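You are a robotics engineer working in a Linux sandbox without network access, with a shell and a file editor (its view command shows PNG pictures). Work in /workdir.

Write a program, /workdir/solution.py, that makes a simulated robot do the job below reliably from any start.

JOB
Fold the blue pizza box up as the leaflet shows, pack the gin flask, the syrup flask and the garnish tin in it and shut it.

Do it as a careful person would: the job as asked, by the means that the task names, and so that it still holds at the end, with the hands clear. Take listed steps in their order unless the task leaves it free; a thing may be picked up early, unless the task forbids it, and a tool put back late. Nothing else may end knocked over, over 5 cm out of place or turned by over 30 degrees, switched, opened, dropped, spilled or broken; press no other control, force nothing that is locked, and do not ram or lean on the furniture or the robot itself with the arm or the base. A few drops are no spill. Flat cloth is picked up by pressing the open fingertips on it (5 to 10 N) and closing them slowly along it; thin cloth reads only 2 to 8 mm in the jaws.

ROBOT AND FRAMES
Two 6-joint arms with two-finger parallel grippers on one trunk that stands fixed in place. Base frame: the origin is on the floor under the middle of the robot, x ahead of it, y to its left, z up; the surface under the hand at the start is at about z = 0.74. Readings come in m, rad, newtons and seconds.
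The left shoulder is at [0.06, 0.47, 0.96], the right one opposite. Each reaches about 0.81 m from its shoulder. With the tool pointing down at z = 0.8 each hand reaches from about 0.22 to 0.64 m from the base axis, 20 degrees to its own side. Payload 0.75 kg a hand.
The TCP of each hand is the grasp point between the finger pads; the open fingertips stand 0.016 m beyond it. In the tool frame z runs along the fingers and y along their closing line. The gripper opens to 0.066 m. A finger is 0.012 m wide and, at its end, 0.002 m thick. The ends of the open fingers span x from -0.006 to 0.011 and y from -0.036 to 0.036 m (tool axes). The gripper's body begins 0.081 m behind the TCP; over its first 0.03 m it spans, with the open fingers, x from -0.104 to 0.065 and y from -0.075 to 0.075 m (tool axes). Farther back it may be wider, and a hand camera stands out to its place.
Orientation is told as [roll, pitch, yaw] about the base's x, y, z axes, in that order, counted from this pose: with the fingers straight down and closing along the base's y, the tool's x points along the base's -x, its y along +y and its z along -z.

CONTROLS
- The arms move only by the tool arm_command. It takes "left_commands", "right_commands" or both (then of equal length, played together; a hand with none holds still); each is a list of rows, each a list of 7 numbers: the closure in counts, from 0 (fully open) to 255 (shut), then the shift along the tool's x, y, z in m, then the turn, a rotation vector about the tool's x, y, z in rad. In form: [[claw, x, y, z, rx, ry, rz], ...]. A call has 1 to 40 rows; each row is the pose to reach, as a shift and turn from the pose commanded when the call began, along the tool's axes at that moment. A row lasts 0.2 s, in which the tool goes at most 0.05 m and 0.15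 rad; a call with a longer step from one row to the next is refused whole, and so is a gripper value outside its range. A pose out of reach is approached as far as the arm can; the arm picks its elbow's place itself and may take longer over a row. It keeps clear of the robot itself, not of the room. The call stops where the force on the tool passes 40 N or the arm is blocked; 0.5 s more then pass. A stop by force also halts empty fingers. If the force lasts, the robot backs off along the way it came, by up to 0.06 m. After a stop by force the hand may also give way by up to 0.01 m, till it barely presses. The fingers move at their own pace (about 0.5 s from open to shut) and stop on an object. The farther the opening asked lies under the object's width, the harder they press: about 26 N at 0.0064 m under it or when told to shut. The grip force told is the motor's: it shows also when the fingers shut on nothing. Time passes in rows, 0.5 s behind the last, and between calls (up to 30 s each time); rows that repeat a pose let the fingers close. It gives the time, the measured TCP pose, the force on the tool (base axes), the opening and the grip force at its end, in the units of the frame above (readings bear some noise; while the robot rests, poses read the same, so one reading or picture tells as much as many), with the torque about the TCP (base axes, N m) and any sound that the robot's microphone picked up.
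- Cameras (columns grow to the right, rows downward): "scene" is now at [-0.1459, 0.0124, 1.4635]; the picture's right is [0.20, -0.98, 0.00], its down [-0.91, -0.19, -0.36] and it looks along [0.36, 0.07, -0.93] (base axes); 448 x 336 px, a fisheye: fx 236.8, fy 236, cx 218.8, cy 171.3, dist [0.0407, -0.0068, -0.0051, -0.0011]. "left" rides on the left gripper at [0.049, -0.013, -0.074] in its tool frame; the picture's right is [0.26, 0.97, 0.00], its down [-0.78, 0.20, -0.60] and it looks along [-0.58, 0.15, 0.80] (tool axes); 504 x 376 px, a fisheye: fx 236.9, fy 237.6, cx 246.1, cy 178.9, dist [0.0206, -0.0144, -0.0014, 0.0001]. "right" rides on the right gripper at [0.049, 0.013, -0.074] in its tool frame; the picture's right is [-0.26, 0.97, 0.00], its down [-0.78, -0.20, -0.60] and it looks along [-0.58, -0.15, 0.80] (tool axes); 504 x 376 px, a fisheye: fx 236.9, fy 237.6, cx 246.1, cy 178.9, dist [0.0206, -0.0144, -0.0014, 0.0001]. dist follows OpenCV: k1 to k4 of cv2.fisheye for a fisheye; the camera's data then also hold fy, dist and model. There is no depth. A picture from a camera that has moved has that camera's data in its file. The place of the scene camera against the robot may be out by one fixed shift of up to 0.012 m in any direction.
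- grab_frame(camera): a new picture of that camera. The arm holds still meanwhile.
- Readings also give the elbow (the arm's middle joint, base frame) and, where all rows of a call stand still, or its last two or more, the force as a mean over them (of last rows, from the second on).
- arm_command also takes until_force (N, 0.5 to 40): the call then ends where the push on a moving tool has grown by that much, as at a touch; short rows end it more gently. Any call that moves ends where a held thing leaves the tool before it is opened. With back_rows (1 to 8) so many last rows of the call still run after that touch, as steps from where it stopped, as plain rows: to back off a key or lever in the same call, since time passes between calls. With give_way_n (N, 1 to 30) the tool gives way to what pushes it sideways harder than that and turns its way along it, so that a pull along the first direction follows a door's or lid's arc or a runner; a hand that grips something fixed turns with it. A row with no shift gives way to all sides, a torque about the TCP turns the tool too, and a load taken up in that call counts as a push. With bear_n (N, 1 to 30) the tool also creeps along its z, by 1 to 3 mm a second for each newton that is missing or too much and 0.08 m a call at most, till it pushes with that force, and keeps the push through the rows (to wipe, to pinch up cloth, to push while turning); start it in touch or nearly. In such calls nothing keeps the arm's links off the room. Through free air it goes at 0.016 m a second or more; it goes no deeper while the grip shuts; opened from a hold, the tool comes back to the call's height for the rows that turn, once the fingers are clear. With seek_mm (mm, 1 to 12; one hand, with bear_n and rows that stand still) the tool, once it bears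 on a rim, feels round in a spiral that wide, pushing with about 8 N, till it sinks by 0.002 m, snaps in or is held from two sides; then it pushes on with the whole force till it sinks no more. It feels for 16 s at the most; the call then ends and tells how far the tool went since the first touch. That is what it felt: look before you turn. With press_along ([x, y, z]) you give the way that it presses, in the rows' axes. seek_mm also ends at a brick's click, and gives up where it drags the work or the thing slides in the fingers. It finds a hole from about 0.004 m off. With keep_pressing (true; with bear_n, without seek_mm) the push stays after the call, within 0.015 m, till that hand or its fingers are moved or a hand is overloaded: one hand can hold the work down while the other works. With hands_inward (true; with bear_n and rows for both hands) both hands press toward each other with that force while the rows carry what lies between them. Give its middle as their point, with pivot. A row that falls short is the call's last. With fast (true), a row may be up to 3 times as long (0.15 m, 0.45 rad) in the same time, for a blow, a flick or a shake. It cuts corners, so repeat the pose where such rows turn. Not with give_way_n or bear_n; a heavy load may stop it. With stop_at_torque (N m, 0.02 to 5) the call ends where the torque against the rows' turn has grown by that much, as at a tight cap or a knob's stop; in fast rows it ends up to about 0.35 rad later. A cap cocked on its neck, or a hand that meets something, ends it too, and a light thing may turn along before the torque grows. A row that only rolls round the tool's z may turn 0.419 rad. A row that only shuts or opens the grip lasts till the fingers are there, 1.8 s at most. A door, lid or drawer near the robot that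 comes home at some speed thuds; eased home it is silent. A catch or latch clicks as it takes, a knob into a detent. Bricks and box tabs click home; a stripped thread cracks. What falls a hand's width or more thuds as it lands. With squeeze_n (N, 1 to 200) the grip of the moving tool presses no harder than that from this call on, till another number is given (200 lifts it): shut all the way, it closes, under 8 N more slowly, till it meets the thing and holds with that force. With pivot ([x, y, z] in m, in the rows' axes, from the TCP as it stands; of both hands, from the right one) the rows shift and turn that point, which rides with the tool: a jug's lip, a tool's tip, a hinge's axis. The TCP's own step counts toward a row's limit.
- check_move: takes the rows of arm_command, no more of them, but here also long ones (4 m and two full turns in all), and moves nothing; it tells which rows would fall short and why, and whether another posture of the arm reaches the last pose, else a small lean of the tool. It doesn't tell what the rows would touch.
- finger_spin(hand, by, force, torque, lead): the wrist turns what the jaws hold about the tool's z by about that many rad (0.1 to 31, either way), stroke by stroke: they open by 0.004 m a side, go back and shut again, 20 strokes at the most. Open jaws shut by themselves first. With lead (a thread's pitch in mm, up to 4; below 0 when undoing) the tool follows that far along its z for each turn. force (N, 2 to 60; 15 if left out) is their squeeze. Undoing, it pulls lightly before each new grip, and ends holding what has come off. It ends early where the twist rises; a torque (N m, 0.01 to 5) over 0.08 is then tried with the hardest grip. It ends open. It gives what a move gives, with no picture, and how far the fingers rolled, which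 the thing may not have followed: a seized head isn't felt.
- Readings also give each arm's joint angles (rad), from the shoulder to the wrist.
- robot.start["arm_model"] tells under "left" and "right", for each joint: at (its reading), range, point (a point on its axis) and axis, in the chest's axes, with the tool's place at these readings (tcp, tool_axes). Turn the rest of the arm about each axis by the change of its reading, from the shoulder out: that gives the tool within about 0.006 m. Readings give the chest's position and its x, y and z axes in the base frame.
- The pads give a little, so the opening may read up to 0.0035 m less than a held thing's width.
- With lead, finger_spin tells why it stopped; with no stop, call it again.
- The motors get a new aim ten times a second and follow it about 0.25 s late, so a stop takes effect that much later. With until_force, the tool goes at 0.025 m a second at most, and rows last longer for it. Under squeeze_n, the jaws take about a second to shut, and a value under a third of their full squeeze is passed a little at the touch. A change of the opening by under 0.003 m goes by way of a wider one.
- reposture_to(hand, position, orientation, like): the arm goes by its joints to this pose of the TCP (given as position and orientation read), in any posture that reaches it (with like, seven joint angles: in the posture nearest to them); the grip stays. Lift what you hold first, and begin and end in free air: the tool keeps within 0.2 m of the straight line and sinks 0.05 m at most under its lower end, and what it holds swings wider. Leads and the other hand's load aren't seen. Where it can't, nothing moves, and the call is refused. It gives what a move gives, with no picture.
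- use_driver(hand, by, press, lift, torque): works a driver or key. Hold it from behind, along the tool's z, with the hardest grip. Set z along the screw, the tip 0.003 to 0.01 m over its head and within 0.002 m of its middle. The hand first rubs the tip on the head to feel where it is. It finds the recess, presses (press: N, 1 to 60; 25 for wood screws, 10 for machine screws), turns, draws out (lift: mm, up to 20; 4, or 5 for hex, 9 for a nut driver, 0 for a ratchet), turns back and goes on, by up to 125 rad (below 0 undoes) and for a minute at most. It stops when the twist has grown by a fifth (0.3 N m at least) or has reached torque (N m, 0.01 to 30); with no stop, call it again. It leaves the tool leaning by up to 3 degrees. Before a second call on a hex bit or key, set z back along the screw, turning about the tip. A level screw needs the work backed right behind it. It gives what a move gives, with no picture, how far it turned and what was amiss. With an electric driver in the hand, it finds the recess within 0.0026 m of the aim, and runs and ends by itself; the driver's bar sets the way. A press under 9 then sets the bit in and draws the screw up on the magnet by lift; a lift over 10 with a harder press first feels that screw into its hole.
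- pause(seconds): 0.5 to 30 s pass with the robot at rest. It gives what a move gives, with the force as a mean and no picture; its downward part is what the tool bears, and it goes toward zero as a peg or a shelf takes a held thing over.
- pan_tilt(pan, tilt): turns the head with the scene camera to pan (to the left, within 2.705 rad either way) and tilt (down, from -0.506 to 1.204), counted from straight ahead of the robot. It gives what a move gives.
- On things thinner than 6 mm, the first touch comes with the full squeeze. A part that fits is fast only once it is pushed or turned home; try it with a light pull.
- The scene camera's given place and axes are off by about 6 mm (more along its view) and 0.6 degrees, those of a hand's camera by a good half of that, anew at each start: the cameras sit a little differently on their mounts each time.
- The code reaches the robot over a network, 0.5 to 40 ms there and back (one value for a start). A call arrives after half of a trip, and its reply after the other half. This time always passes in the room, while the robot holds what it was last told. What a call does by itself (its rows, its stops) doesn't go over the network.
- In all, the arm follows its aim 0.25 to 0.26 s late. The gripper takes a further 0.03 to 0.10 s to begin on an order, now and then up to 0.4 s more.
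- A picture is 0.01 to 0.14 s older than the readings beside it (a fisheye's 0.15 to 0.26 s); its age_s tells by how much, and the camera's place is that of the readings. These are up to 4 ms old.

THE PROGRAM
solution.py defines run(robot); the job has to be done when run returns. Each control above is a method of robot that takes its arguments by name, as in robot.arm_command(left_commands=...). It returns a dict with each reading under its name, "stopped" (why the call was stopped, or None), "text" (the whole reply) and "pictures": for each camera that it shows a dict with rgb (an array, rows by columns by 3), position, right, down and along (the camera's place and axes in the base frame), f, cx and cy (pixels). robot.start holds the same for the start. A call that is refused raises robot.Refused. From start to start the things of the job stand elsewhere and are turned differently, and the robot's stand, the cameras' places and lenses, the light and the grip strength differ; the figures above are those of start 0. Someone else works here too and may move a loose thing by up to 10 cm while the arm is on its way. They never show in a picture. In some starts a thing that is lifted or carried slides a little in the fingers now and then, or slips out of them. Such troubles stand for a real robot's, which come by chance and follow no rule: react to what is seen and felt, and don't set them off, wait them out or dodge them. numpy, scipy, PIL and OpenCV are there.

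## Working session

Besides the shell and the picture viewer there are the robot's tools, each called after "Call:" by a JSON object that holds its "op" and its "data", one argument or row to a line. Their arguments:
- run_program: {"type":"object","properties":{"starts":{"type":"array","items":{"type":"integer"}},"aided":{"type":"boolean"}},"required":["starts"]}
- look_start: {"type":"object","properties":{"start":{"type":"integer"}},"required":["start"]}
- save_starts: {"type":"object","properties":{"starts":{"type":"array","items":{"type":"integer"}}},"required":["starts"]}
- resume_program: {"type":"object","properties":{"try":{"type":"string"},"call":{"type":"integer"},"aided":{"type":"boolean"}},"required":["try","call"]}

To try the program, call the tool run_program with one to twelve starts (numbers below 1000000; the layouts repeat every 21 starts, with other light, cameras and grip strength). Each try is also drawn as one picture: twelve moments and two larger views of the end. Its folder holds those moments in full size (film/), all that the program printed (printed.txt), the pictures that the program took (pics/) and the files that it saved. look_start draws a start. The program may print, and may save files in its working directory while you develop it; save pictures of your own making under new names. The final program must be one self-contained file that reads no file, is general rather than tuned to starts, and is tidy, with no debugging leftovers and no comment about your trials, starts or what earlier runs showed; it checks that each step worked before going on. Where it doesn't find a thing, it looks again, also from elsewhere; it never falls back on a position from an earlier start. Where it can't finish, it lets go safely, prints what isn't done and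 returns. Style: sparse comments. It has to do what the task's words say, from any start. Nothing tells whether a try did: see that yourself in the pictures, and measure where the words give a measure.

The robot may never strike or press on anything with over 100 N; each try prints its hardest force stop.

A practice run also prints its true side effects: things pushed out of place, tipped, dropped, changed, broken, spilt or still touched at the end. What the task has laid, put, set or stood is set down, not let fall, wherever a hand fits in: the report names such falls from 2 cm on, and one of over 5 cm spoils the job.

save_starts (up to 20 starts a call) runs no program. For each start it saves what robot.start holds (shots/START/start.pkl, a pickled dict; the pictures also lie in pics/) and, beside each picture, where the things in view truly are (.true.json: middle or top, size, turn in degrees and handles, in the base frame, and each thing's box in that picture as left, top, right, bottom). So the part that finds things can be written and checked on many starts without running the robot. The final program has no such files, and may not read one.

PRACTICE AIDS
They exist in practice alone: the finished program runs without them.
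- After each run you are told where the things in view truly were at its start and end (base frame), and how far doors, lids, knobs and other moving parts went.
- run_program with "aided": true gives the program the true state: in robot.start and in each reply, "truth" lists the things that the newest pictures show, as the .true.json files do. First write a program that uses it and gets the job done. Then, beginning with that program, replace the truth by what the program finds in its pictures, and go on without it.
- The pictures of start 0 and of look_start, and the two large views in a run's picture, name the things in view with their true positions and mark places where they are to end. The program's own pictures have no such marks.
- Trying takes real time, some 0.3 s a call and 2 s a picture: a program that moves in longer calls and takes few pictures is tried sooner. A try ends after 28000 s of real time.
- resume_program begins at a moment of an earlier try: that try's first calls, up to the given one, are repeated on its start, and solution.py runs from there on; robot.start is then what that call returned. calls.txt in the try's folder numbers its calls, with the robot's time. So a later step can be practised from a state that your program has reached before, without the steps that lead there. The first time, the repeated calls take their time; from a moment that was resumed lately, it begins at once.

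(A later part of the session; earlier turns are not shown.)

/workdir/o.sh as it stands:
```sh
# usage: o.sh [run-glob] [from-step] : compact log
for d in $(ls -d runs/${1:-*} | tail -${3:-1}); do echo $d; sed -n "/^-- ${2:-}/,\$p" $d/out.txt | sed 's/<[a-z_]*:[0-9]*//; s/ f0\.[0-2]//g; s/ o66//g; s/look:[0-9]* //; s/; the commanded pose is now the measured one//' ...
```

```bash
cd /workdir && python3 sm.py 073
```

```text
== 073_start14
  
   #26 FAILED set_down:86<carry:70 the syrup flask slipped from the fingers
   #69 press:27<drag:59 !stopped in row 4 (right hand): the force on the tool passed its limit at 45 N (the readings are from after the
   #69 FAILED press:27<drag:59 stopped in row 4 (right hand): the force on the tool passed its limit at 45 N (the readings are from after the stop); the comm
 1:358,-144,-5,0 2:95 3:19 
   #189 fold_side:190 !stopped in row 12 (right hand): the force on the tool passed its limit at 40 N (the readings are from after th
   #189 FAILED fold_side:190 stopped in row 12 (right hand): the force on the tool passed its limit at 40 N (the readings are from after the stop); the comman
 4:93/90 
   #293 see #295 look:85<fold_ears:237 NO MATCH
   #293 see #295 look:85<fold_ears:237 NO MATCH
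   #296 see #298 look:85<fold_ears:228 NO MATCH
   #296 see #298 look:85<fold_ears:228 NO MATCH
   #296 FAILED look:89<fold_ears:228 the box is not where it was
   #336 FAILED fold_ears:229 the right hand cannot reach [ 0.2 -0.2  0.8]
   #374 see #376 look:85<fold_ears:237 NO MATCH
   #407 see #409 look:85<fold_ears:237 NO MATCH
 5:84/86/85/75 6:13 click2 7:90/80/98 8: 9:0.1/49 10:52 11:54 12:67/3.5 13:104/0.9/50 14:370,-81,39,2,16 15:395,-8,-179,0,14 16:333,-12,-178,0,14 
   #712 see #714 look:85<shut:170 NO MATCH
   #712 see #714 look:85<shut:170 NO MATCH
   #712 FAILED look:89<shut:170 the box is not where it was
   #736 see #738 look:85<shut:170 NO MATCH
   #736 see #738 look:85<shut:170 NO MATCH
   #736 FAILED look:89<shut:170 the box is not where it was
   #760 see #762 look:85<shut:170 NO MATCH
   #770 shut:183 !stopped in row 12 (right hand): the force on the tool passed its limit at 40 N (the readings are from after th
   #770 FAILED shut:183 stopped in row 12 (right hand): the force on the tool passed its limit at 40 N (the readings are from after the stop); the commanded p
   #791 see #793 look:85<shut:154 NO MATCH
   #791 see #793 look:85<shut:154 NO MATCH
   #791 FAILED look:89<shut:154 the box is not where it was
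   #795 GAVE UP shut the lid tries
 17:359,-40,-2,0 
  END s+=91 e++=90 front=90 inner=95 top=84 e+-=84 back=0 s-=90 e--=78 w+=15 lid=70 flap=104 w-=19 e-+=90
== 073_start18
  1:349,-142,-13,0 2:95 3:18 4:95/88 5:86/86/87/87 6:15 
   #405 squeeze:277<roll_front:303 !stopped in row 4 (left hand): the force on the tool passed its limit at 40 N (the readings are from after the 
   #405 FAILED squeeze:277<roll_front:303 stopped in row 4 (left hand): the force on the tool passed its limit at 40 N (the readings are from after the stop);
 7:90/78/101 click2 8: 9:7/43 10:50 11:54 12:51/0.0 
   #513 flatten_flap:117 !stopped in row 16 (right hand): the force on the tool passed its limit at 46 N (the readings are from after th
   #513 FAILED flatten_flap:117 stopped in row 16 (right hand): the force on the tool passed its limit at 46 N (the readings are from after the stop); the com
   #537 flatten_flap:119 !stopped in row 4 (right hand): the force on the tool passed its limit at 47 N (the readings are from after the
   #537 FAILED flatten_flap:119 stopped in row 4 (right hand): the force on the tool passed its limit at 47 N (the readings are from after the stop); the comm
 13:104/4/43 14:371,-70,-117,1,15 15:393,-1,-177,0,14 16:332,7,-178,0,14 
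   #716 see #718 look:85<shut:170 NO MATCH
   #716 see #718 look:85<shut:170 NO MATCH
   #716 FAILED look:89<shut:170 the box is not where it was
   #740 see #742 look:85<shut:170 NO MATCH
   #740 see #742 look:85<shut:170 NO MATCH
   #740 FAILED look:89<shut:170 the box is not where it was
   #764 see #766 look:85<shut:170 NO MATCH
   #764 see #766 look:85<shut:170 NO MATCH
   #764 FAILED look:89<shut:170 the box is not where it was
   #788 see #790 look:85<shut:170 NO MATCH
   #788 see #790 look:85<shut:170 NO MATCH
   #788 FAILED look:89<shut:170 the box is not where it was
   #794 GAVE UP shut the lid tries
 17:363,-32,2,0 
  END s+=89 e-+=90 front=90 e++=90 back=12 top=82 e+-=82 s-=90 inner=97 e--=86 lid=65 w-=54 w+=50 flap=104
== 073_start3
  1:362,-136,-6,0 2:95 3:18 4:94/89 5:85/86/87/87 6:16 click2 7:90/81/98 8: 9:37/-0.6 10:54 11:55 12:73/31 13:104/32/-1.3 14:357,-85,-174,2,16 15:393,-26,-179,1,15 16:330,-26,-180,0,14 17:366,-42,0,0 
  -- DONE t 948 
  END front=90 s-=90 s+=90 top=83 back=90 e-+=90 inner=96 e++=90 e--=90 e+-=90 w-=88 flap=103 lid=92 w+=88
== 073_start8
  1:359,-138,-6,0 2:95 3:17 4:95/88 5:86/85/86/87 6:16 
   #347 roll_front:305 !stopped in row 2 (left hand): the force on the tool passed its limit at 44 N (the readings are from after the 
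   #347 FAILED roll_front:305 stopped in row 2 (left hand): the force on the tool passed its limit at 44 N (the readings are from after the stop); the command
 7:90/76/103 click2 8: 9:35/-0.7 10:54 11:56 12:76/28 13:104/31/-1.0 14:355,-79,-178,1,15 15:392,-19,178,0,14 
   #586 GAVE UP pack the syrup flask tries
 16:439,146,59,1,11 
  END s-=90 e-+=90 front=90 top=84 e--=87 back=30 inner=95 s+=90 e++=90 e+-=86 w-=56 lid=-2 flap=104 w+=54
```

```bash
cd /workdir && for s in 14 18 8 3; do echo "== $s"; sed -n '/^-- 9/,/^-- 10/p' runs/073_start$s/out.txt | sed 's/<[a-z_]*:[0-9]*//; s/ f0\.[0-2]//g; s/ o66//g' | cut -c1-150; done;  sed -n '/^-- 9/,/^-- 10/p' runs/072_start17/out.txt | sed 's/<[a-z_]*:[0-9]*//; s/ f0\.[0-2]//g; s/ o66//g' | cut -c1-150
```

```text
== 14
-- 9 fold up the back wall: call 486 t 918
#487 hold:9 l[-3 110 61] o45
   see #489 look:85 92/93 odd1 local[-2 5 -1] world[-2 7] -0 e--:88(75)
#490 hold:11 l[-5 106 13] o45
#491 hold:12 l[-7 96 13] o8 f32.7 box=361,-107,4,0
#492 hold:15 l[-6 95 14] o8 f33.0 box=359,-34,-1,1
#493 hold:16 l[-5 95 13] o8 f32.9
#494 hold:17 l[-5 95 14] o8 f32.8
#495 fold_back:42 r[13 -379 110]
#496 fold_back:44 l[-3 94 14] o8 f33.2 lid=-1.2 box=351,-26,-2,16
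#497 fold_back:45 r[25 -282 97]
#498 fold_back:46 l[-6 96 16] o9 f32.7 top=83 lid=20 flap=-1.3 box=358,-37,-2,1
#499 fold_back:47 l[-6 96 14] o9 f33.4
#500 fold_back:48 l[-6 95 13] o9 f33.1
#501 fold_back:51 r[8 -76 213] lid=98 flap=0.3
#502 fold_back:52 lid=100
#503 fold_back:53 r[9 -340 202] lid=49
   see #505 look:85 135/143 odd9 local[9 -2 2] world[4 0] 1 e+-:88(83) e--:88(76) back:38(0) lid:4(49)
   see #506 watch:97 166/230 odd13 local[-2 0 0] world[-2 0] -3 e+-:88(83) e--:88(76) back:38(0) lid:9(49)
-- 10 fold the far wing: call 506 t 960
== 18
-- 9 fold up the back wall: call 422 t 789
#423 hold:9 l[2 90 75] o45
   see #425 look:85 78/105 odd2 local[-2 -2 -1] world[-2 -3] -1 e+-:86(80) front:84(90) inner:101(95)
#426 hold:11 l[-1 92 22] o45
#427 hold:12 l[-1 96 21] o8 f33.0 e+-=79
#428 hold:15 l[0 95 21] o8 f33.1 box=358,-35,0,0
#429 hold:16 l[1 95 21] o8 f33.2
#430 hold:17 l[1 96 21] o8 f33.1
#431 fold_back:42 r[-3 -382 110]
#432 fold_back:44 l[3 97 22] o8 f32.9 lid=-1.3 box=353,-31,-1,18
#433 fold_back:45 r[15 -277 96]
#434 fold_back:46 l[0 95 24] o8 f32.7 lid=15 box=358,-39,0,0
#435 fold_back:47 l[0 96 20] o8 f33.3
#436 fold_back:48 l[-1 96 20] o8 f32.5
#437 fold_back:51 r[11 -72 213] lid=87
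#438 fold_back:52 lid=89
#439 fold_back:53 r[3 -340 204] back=7 e+-=82
#441 look:83 lid=43
   see #441 look:85 131/132 odd10 local[-4 3 -4] world[-1 3] 0 front:84(90) inner:101(96) back:41(7) lid:1(43)
   see #442 watch:97 176/228 odd11 local[0 -3 0] world[0 -3] -4 inner:102(96) back:39(7) lid:6(43)
-- 10 fold the far wing: call 442 t 834
== 8
-- 9 fold up the back wall: call 364 t 679
#365 hold:9 l[1 88 74] o44
   see #367 look:85 81/100 odd0 local[-2 -7 -1] world[0 -6] 1 
#368 hold:11 l[-1 85 21] o44
#369 hold:12 l[-1 89 21] o8 f32.8 box=370,-106,-2,0
#370 hold:15 l[-1 89 21] o8 f32.9 box=359,-34,-1,0
#371 hold:16 l[-2 89 21] o8 f33.2
#372 hold:17 l[-1 89 21] o8 f33.0
#373 fold_back:42 r[11 -384 112]
#374 fold_back:44 l[1 91 23] o8 f32.9 lid=-1.2 box=355,-30,-2,16
#375 fold_back:45 r[22 -276 96]
#376 fold_back:46 l[-1 89 26] o8 f33.2 top=86 lid=14 box=361,-38,-1,2
#377 fold_back:47 l[-1 89 22] o9 f33.6 lid=12
#378 fold_back:48 l[-1 89 20] o9 f32.7
#379 fold_back:51 r[14 -74 213] f0.4
#380 fold_back:52 lid=9
#381 fold_back:53 r[12 -342 205] back=35 e+-=86
#383 look:83 lid=-0.7
   see #383 look:85 144/152 odd8 local[2 5 -3] world[-1 3] 1 top:81(86) back:34(35)
   see #384 watch:97 174/222 odd1 local[-3 4 0] world[-3 4] -0 inner:100(94)
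-- 10 fold the far wing: call 384 t 724
== 3
-- 9 fold up the back wall: call 280 t 560
#281 hold:9 l[-1 94 79] o45
   see #283 look:85 91/104 odd1 local[-2 1 -1] world[-3 2] -1 
#284 hold:11 l[-1 91 30] o45
#285 hold:12 l[0 90 29] o8 f28.9
#286 hold:15 l[0 91 30] o8 f29.0 box=361,-41,0,0
#287 hold:16 l[0 92 29] o8 f28.8
#288 hold:17 l[0 92 29] o8 f29.2
#289 fold_back:42 r[4 -375 109] inner=100
#290 fold_back:44 l[2 97 32] o8 f29.7 box=358,-38,-1,18
#291 fold_back:45 r[13 -277 95] box=361,-34,-1,17
#292 fold_back:46 l[-1 91 32] o9 f29.2 top=85 inner=96 flap=-1.3 lid=11 box=359,-44,-1,1
#293 fold_back:47 l[-2 91 29] o9 f28.7
#294 fold_back:48 l[-2 91 29] o9 f29.3
#295 fold_back:51 r[8 -66 213] f0.3
#297 fold_back:53 r[4 -335 203] lid=-0.6
#299 look:83 back=37
   see #299 look:85 162/166 odd1 local[7 3 1] world[3 5] 0 top:80(85) back:35(37)
   see #300 watch:97 172/229 odd4 local[0 1 0] world[0 1] -1 inner:101(95)
-- 10 fold the far wing: call 300 t 602
-- 9 fold up the back wall: call 352 t 676
#353 hold:9 l[0 100 80] o44
   see #355 look:85 96/103 odd1 local[0 7 -1] world[-2 7] -0 e+-:88(82) e--:88(80)
#356 hold:11 l[4 101 28] o44
#357 hold:12 l[5 97 28] o8 f32.8 box=363,-98,2,0
#358 hold:15 l[5 97 28] o8 f33.4 box=361,-39,1,0
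#359 hold:16 l[5 97 28] o8 f32.9
#360 hold:17 l[5 97 28] o8 f33.4
#361 fold_back:42 r[-2 -371 113]
#362 fold_back:44 l[1 102 28] o8 f32.9 lid=-1.3 box=363,-36,1,18
#363 fold_back:45 r[-2 -273 97] box=365,-32,1,18
#364 fold_back:46 l[4 98 31] o9 f32.5 lid=15 s+=90 s-=90 flap=-1.3 box=362,-44,1,1
#365 fold_back:47 l[4 99 28] o9 f32.9
#366 fold_back:48 l[4 98 29] o9 f32.6
#367 fold_back:51 r[2 -62 213] f0.5 lid=24
#368 fold_back:52 lid=22
#369 fold_back:53 r[-1 -330 203] e+-=87 lid=9 e--=87
#371 look:83 back=35
   see #371 look:85 90/124 odd1 local[-3 10 0] world[0 9] -1 back:35(35) lid:0(9) UNSURE
   see #372 watch:97 177/226 odd4 local[4 0 0] world[4 0] -1 back:39(35) lid:3(9)
-- 10 fold the far wing: call 372 t 718
```

```bash
cd /workdir && c() { sed 's/<[a-z_]*:[0-9]*//; s/ f0\.[0-2]//g; s/ o66//g; s/look:85 //; s/(the readings.*//' | grep -Ev '^#[0-9]+ (park|press):[0-9]+ [lr]\[[^]]*\]( o[0-9]+)?$' | cut -c1-170; }; echo 18; sed -n '/^-- 6/,/^-- 9/p' runs/073_start18/out.txt | c; echo 17; sed -n '/^-- 6/,/^-- 9/p' runs/072_start17/out.txt | grep 'e[+-][+-]=' | c; echo 8;  sed -n '/^#33[5-9] /,/^-- 9/p' runs/073_start8/out.txt | c
```

```text
18
-- 6 crease the front wall: call 342 t 643
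   see #345 watch:97 183/186 odd2 local[2 -1 0] world[2 -1] -1 
   items #346 survey:106 gin[1 1 -1] syr[2 4 -2] gar[1 4 0]
#347 take_wall:77 r[91 -63 74] o40
   see #349 113/112 odd9 local[0 -1 -2] world[1 -2] 1 
#350 take_wall:79 r[93 -64 24] o40
#351 take_wall:80 r[91 -63 23] o2 f33.4
#352 slide:87 r[92 -64 24] o2 f33.1 box=362,-121,-1,0
#353 press:22 l[-5 104 46] f0.5
   see #355 165/178 odd4 local[3 -1 2] world[0 -2] 0 
#357 press:25 l[4 107 17] o3 f0.3
#360 press:26 l[5 109 9] o3 f0.5
#361 press:27 l[6 108 9] o3 f1.2
#362 press:28 l[6 108 9] o3 f1.0
#363 crack:116 r[95 -40 106] o2 f33.1 s+=88 front=32 back=-2.6 e+-=81 box=359,-106,-2,32
#365 crack:118 r[92 -54 72] o2 f33.4 front=18 box=360,-116,-1,18
#366 crack:119 l[2 106 74] o3
#367 park:49 l[-126 382 351] lid=-1.5
#368 crack:121 r[92 -64 26] o2 f33.0 front=15 back=-1.2 box=362,-117,-3,1
#369 slide:87 r[91 -63 24] o2 f33.1 lid=0.0 box=363,-99,-1,0
#370 crack:125 r[92 -63 22] o30 back=-0.2
#371 crack:126 r[91 -63 72] o30
#372 crack:127 r[-13 99 108]
   see #374 162/159 odd9 local[-2 2 -1] world[0 -3] 4 e+-:86(80) front:14(15)
-- 7 roll the front wall over: call 374 t 702
   see #377 105/113 odd4 local[-4 1 -3] world[-3 -1] 4 e+-:86(80)
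#383 raise_front:247 l[-30 207 50] o60
   see #385 92/96 odd13 local[2 0 4] world[2 -1] 1 e+-:86(80)
#386 raise_front:251 l[-11 193 14] o60
#387 raise_front:252 l[-12 161 70] o60 f0.7 front=44 top=8 inner=7
#388 raise_front:253 l[-13 105 92] o29 f1.5 e-+=90 front=90 e++=90
#390 raise_front:255 l[-10 203 108] o28 e-+=87 front=48 e++=86 top=1.0 inner=1.1
#391 roll_front:282 l[-21 191 97]
   see #393 61/70 odd2 local[-1 0 1] world[1 0] 1 e+-:86(80) front:49(48)
#394 roll_front:288 l[-21 174 56]
#395 roll_front:289 l[-22 100 84] e-+=90 front=88 e++=89 top=3.6 s-=89 inner=3.0
#396 roll_front:291 l[-22 69 55] front=90 top=89 inner=11
#397 squeeze:277 l[-23 63 41] o40 f1.5 s+=90 front=88 top=98 inner=20
#398 squeeze:277 l[-25 66 28] o36 f2.0 inner=40
#399 squeeze:277 l[-25 70 14] o32 f0.7 inner=55
#400 squeeze:277 l[-25 74 7] o28 f2.5 inner=62
#401 squeeze:277 l[-25 80 7] o19 f16.4 front=90 top=75 inner=93
#402 squeeze:277 l[-25 87 7] o12 f12.0 top=69 inner=107
#403 squeeze:277 l[-26 91 7] o8 f33.0 inner=111
#404 squeeze:277 l[-26 91 7] o8 f32.9
#405 squeeze:277 l[-26 92 5] o11 f32.7 top=78 inner=103 !stopped in row 4 (left hand): the force on the tool passed its limit at 40 N 
   FAILED squeeze:277 stopped in row 4 (left hand): the force on the tool passed its limit at 40 N 
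#406 let_go:122 r[-6 -41 59] box=364,-102,-1,1
#407 let_go:121 l[-25 93 7] o30 inner=101
#408 let_go:122 l[-33 86 57] o30
   see #411 watch:97 216/217 odd4 local[2 -3 0] world[2 -3] -1 e+-:86(80) front:86(90) top:84(78) inner:101(101)
   items #412 survey:106 gin[1 1 -1] syr[2 4 -2] gar[1 4 0]
-- 8 click the tabs home: call 412 t 776
   see #415 104/135 odd3 local[1 -3 2] world[0 -3] -2 e+-:86(80) front:84(90) top:84(78)
#419 press:26 l[-1 87 60] top=81 inner=98 !heard: click, click
#420 press:27 l[-1 88 59] top=84 inner=95
#422 seat_tabs:323 l[0 88 84]
-- 9 fold up the back wall: call 422 t 789
17
#296 crack:108 r[94 -44 105] o2 f33.0 back=-2.7 e+-=83 front=32 box=355,-109,1,32
#322 raise_front:245 l[-13 109 84] o28 f1.2 front=90 e-+=90 e++=90
#324 raise_front:247 l[-12 208 102] o28 front=45 e-+=87 top=0.8 inner=1.0 e++=86
#329 roll_front:281 l[-23 111 79] o65 s+=88 front=82 e-+=89 top=3.4 inner=2.9 e++=89
#331 squeeze:269 l[-22 71 43] o40 f0.8 s+=92 s-=92 front=86 e-+=96 top=93 inner=17 e++=95
#332 squeeze:269 l[-21 71 40] o37 f0.4 top=91 inner=25 e++=90
#333 squeeze:269 l[-25 76 18] o34 f1.7 front=89 e-+=90 top=97 inner=52 !stopped in row 4 (left hand): the held thing left the tool; the commanded pose is now the measured
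#334 squeeze:269 l[-24 72 17] o31 f0.6 e--=83 box=361,-91,3,0
#336 squeeze:269 l[-23 76 5] o27 f5.7 e--=80
8
#335 roll_front:289 l[-15 97 84] e-+=89 front=87 top=3.5 inner=2.9 e++=89
#336 roll_front:291 l[-15 65 53] front=90 top=95 inner=11 s+=90
#337 squeeze:277 l[-15 57 40] o40 f1.2 front=88 top=98 inner=23
#338 squeeze:277 l[-15 60 28] o36 f1.0 inner=42
#339 squeeze:277 l[-15 64 14] o31 f1.4 inner=57
#340 squeeze:277 l[-16 67 9] o27 f6.3 inner=62
#341 squeeze:277 l[-16 74 5] o18 f10.5 top=76 inner=94
#342 squeeze:277 l[-16 79 5] o12 f11.4 front=90 top=70 inner=106
#343 squeeze:277 l[-16 84 6] o8 f20.2 inner=110
#344 squeeze:277 l[-16 84 5] o8 f19.6
#345 squeeze:277 l[-16 84 4] o11 f33.1 top=73 inner=107
#347 roll_front:305 l[-16 91 6] o24 f1.2 box=373,-105,-2,0 !stopped in row 2 (left hand): the force on the tool passed its limit at 44 N 
   FAILED roll_front:305 stopped in row 2 (left hand): the force on the tool passed its limit at 44 N 
#348 let_go:122 r[-2 -42 58] top=76 inner=103
#349 let_go:121 l[-14 89 7] o30
#350 let_go:122 l[-22 82 52] o30
   see #353 watch:97 208/212 odd7 local[-3 3 0] world[-3 3] -0 front:89(90) top:81(76) inner:98(103)
   items #354 survey:106 syr[-3 5 2] gin[-2 8 1] gar[-8 4 0]
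-- 8 click the tabs home: call 354 t 665
   see #357 98/116 odd4 local[-3 -6 1] world[-3 -1] 0 top:82(76) inner:98(103)
#361 press:26 l[2 83 59] top=81 inner=98 !heard: click, click
#362 press:27 l[1 84 59] o65 top=84 inner=95
#364 seat_tabs:323 l[3 83 81] box=370,-102,-2,0
-- 9 fold up the back wall: call 364 t 679
```

```bash
cd /workdir && c() { sed 's/<[a-z_]*:[0-9]*//; s/ f0\.[0-2]//g; s/ o66//g; s/look:85 //; s/(the readings.*//' | grep -Ev '^#[0-9]+ (park|press):[0-9]+ [lr]\[[^]]*\]( o[0-9]+)?$' | cut -c1-170; }; sed -n '/^#17 /,/^#30 /p;/^#6[3-9] /p;/^-- 4/,/^#222 /p;/^#28[0-9] /,/^#340 /p' runs/073_start14/out.txt | c; grep -A3 'arm_command' runs/073_start14/calls.txt | head -5 | cut -c1-200
```

```text
#69 press:27 r[44 -239 3] !stopped in row 4 (right hand): the force on the tool passed its limit at 45 N 
-- 4 fold up the near side: call 173 t 289
#174 fold_side:168 r[-110 -80 82]
   see #177 109/149 odd9 local[3 7 -1] world[2 3] -0 
#179 press:25 l[11 24 10] front=0.8 back=-0.0
#180 press:26 l[12 23 10] box=416,-120,-8,0
#183 fold_side:177 r[-149 -18 34] o60
   see #185 110/117 odd4 local[1 -1 -2] world[0 4] 0 
#186 fold_side:180 r[-137 -22 3] o60 f1.9
#187 fold_side:181 r[-103 -23 38] o60 f1.9 s-=76
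#188 fold_side:187 r[-106 -44 39] o28 f2.2 s-=91
#189 fold_side:190 r[-68 -43 28] o30 f0.6 s-=133 box=419,-117,-6,0 !stopped in row 12 (right hand): the force on the tool passed its limit at 40 N 
   FAILED fold_side:190 stopped in row 12 (right hand): the force on the tool passed its limit at 40 N 
#190 let_go:122 r[-81 -56 81] o28 s-=67 box=434,-122,-7,0
#191 let_go:122 l[0 46 82]
   see #194 watch:97 209/217 odd8 local[3 2 0] world[3 2] 0 e++:-35(-41) s-:72(67) e--:-22(-0)
   items #195 survey:106 syr[-4 3 1] gin[-5 0 2] gar[-9 2 0]
#196 take_wall:77 r[93 -49 78] o40
   see #198 109/109 odd5 local[0 -1 0] world[1 0] 0 e++:-35(-41) e--:-22(-0)
#199 take_wall:79 r[89 -51 30] o40
#200 take_wall:80 r[92 -51 30] o2 f33.2 box=430,-121,-7,0
#201 slide:87 r[91 -52 30] o2 f32.9 s+=90 box=412,-114,-8,0
#202 bring:96 r[88 -50 28] o30
#203 bring:97 r[86 -51 78] o30
#204 fold_side:168 r[-93 -76 88]
#205 fold_side:168 r[-106 -82 87]
   see #208 153/170 odd5 local[3 4 2] world[3 1] 0 e++:-35(-41) e--:-12(-0)
#217 fold_side:177 r[-113 -21 73] o60
   see #219 117/142 odd3 local[-2 0 -1] world[1 1] -0 e++:-35(-41) e--:-12(-0)
#220 fold_side:180 r[-109 -19 42] o60 f0.6 s-=71
#221 fold_side:181 r[-103 -20 46] o60 s-=78
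#222 fold_side:187 r[-109 -44 44] o28 f0.9 s-=88
#280 fold_ears:236 r[-61 91 85]
   see #282 253/264 odd8 local[1 -1 1] world[-5 -1] -2 e-+:88(86)
#283 fold_ears:227 r[94 -128 73] o50
   see #285 160/165 odd4 local[0 -2 1] world[-1 0] -1 
#286 fold_ears:229 r[105 -122 43] o50
#287 fold_ears:230 r[106 -120 41] o2 f33.2 e+-=-30
#288 fold_ears:232 r[62 -87 44] o2 f32.2 s+=89 e+-=103 box=417,-98,-22,1
#289 fold_ears:232 r[65 -79 43] o2 f32.6 e+-=119
#291 fold_ears:234 r[64 -108 42] o2 f33.1 e+-=62
#292 fold_ears:235 r[64 -107 43] o20
#293 fold_ears:236 r[65 -110 95]
   see #295 NO MATCH
   see #295 NO MATCH
#296 fold_ears:227 r[-73 -208 76] o50
   see #298 NO MATCH
   see #298 NO MATCH
   FAILED look:89 the box is not where it was
#299 let_go:122 r[-73 -210 126] o50
#300 let_go:122 l[-121 139 61]
   see #303 watch:97 179/188 odd5 local[-1 2 0] world[-1 3] 1 s+:96(90) e+-:-30(62) UNSURE
   items #304 survey:106 syr[-4 3 1] gin[-6 2 0] gar[-9 2 0]
#305 take_wall:77 r[88 -48 80] o40
   see #307 119/122 odd15 local[-4 2 -1] world[-3 2] 0 e+-:59(62)
#308 take_wall:79 r[86 -50 31] o40
#309 take_wall:80 r[91 -50 30] o2 f32.6 s+=91 box=413,-96,-22,0
#310 slide:87 r[91 -51 30] o2 f33.3 front=0.7 box=360,-124,-1,0
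#311 bring:96 r[91 -51 30] o30
#312 bring:97 r[90 -51 78] o30
   see #315 114/119 odd3 local[3 0 4] world[3 0] 1 
#324 fold_ears:227 r[71 -111 74] o50
   see #326 93/93 odd4 local[-2 -2 0] world[0 -1] -0 
#327 fold_ears:229 r[62 -106 41] o50
#328 fold_ears:230 r[60 -106 40] o2 f33.1 e+-=69
#329 fold_ears:232 r[70 -70 42] o2 f33.3 e+-=141 box=369,-118,-6,1
#331 fold_ears:234 r[60 -96 41] o2 f32.5 e+-=85 box=371,-115,-7,0
#332 fold_ears:235 r[59 -97 41] o20
#333 fold_ears:236 r[59 -99 93]
   see #335 113/114 odd12 local[-1 -1 2] world[-10 -7] 4 e+-:84(84)
#336 fold_ears:227 r[-103 -139 75] o50
   see #338 87/89 odd10 local[-1 -2 2] world[-8 -2] 2 
   FAILED fold_ears:229 the right hand cannot reach [ 0.2 -0.2  0.8]
#339 let_go:122 r[-102 -137 126] o50
#340 let_go:122 l[-25 190 64]
1 3.0 s arm_command
2 6.3 s arm_command
3 6.3 s grab_frame
4 6.5 s grab_frame
5 7.7 s pan_tilt
```

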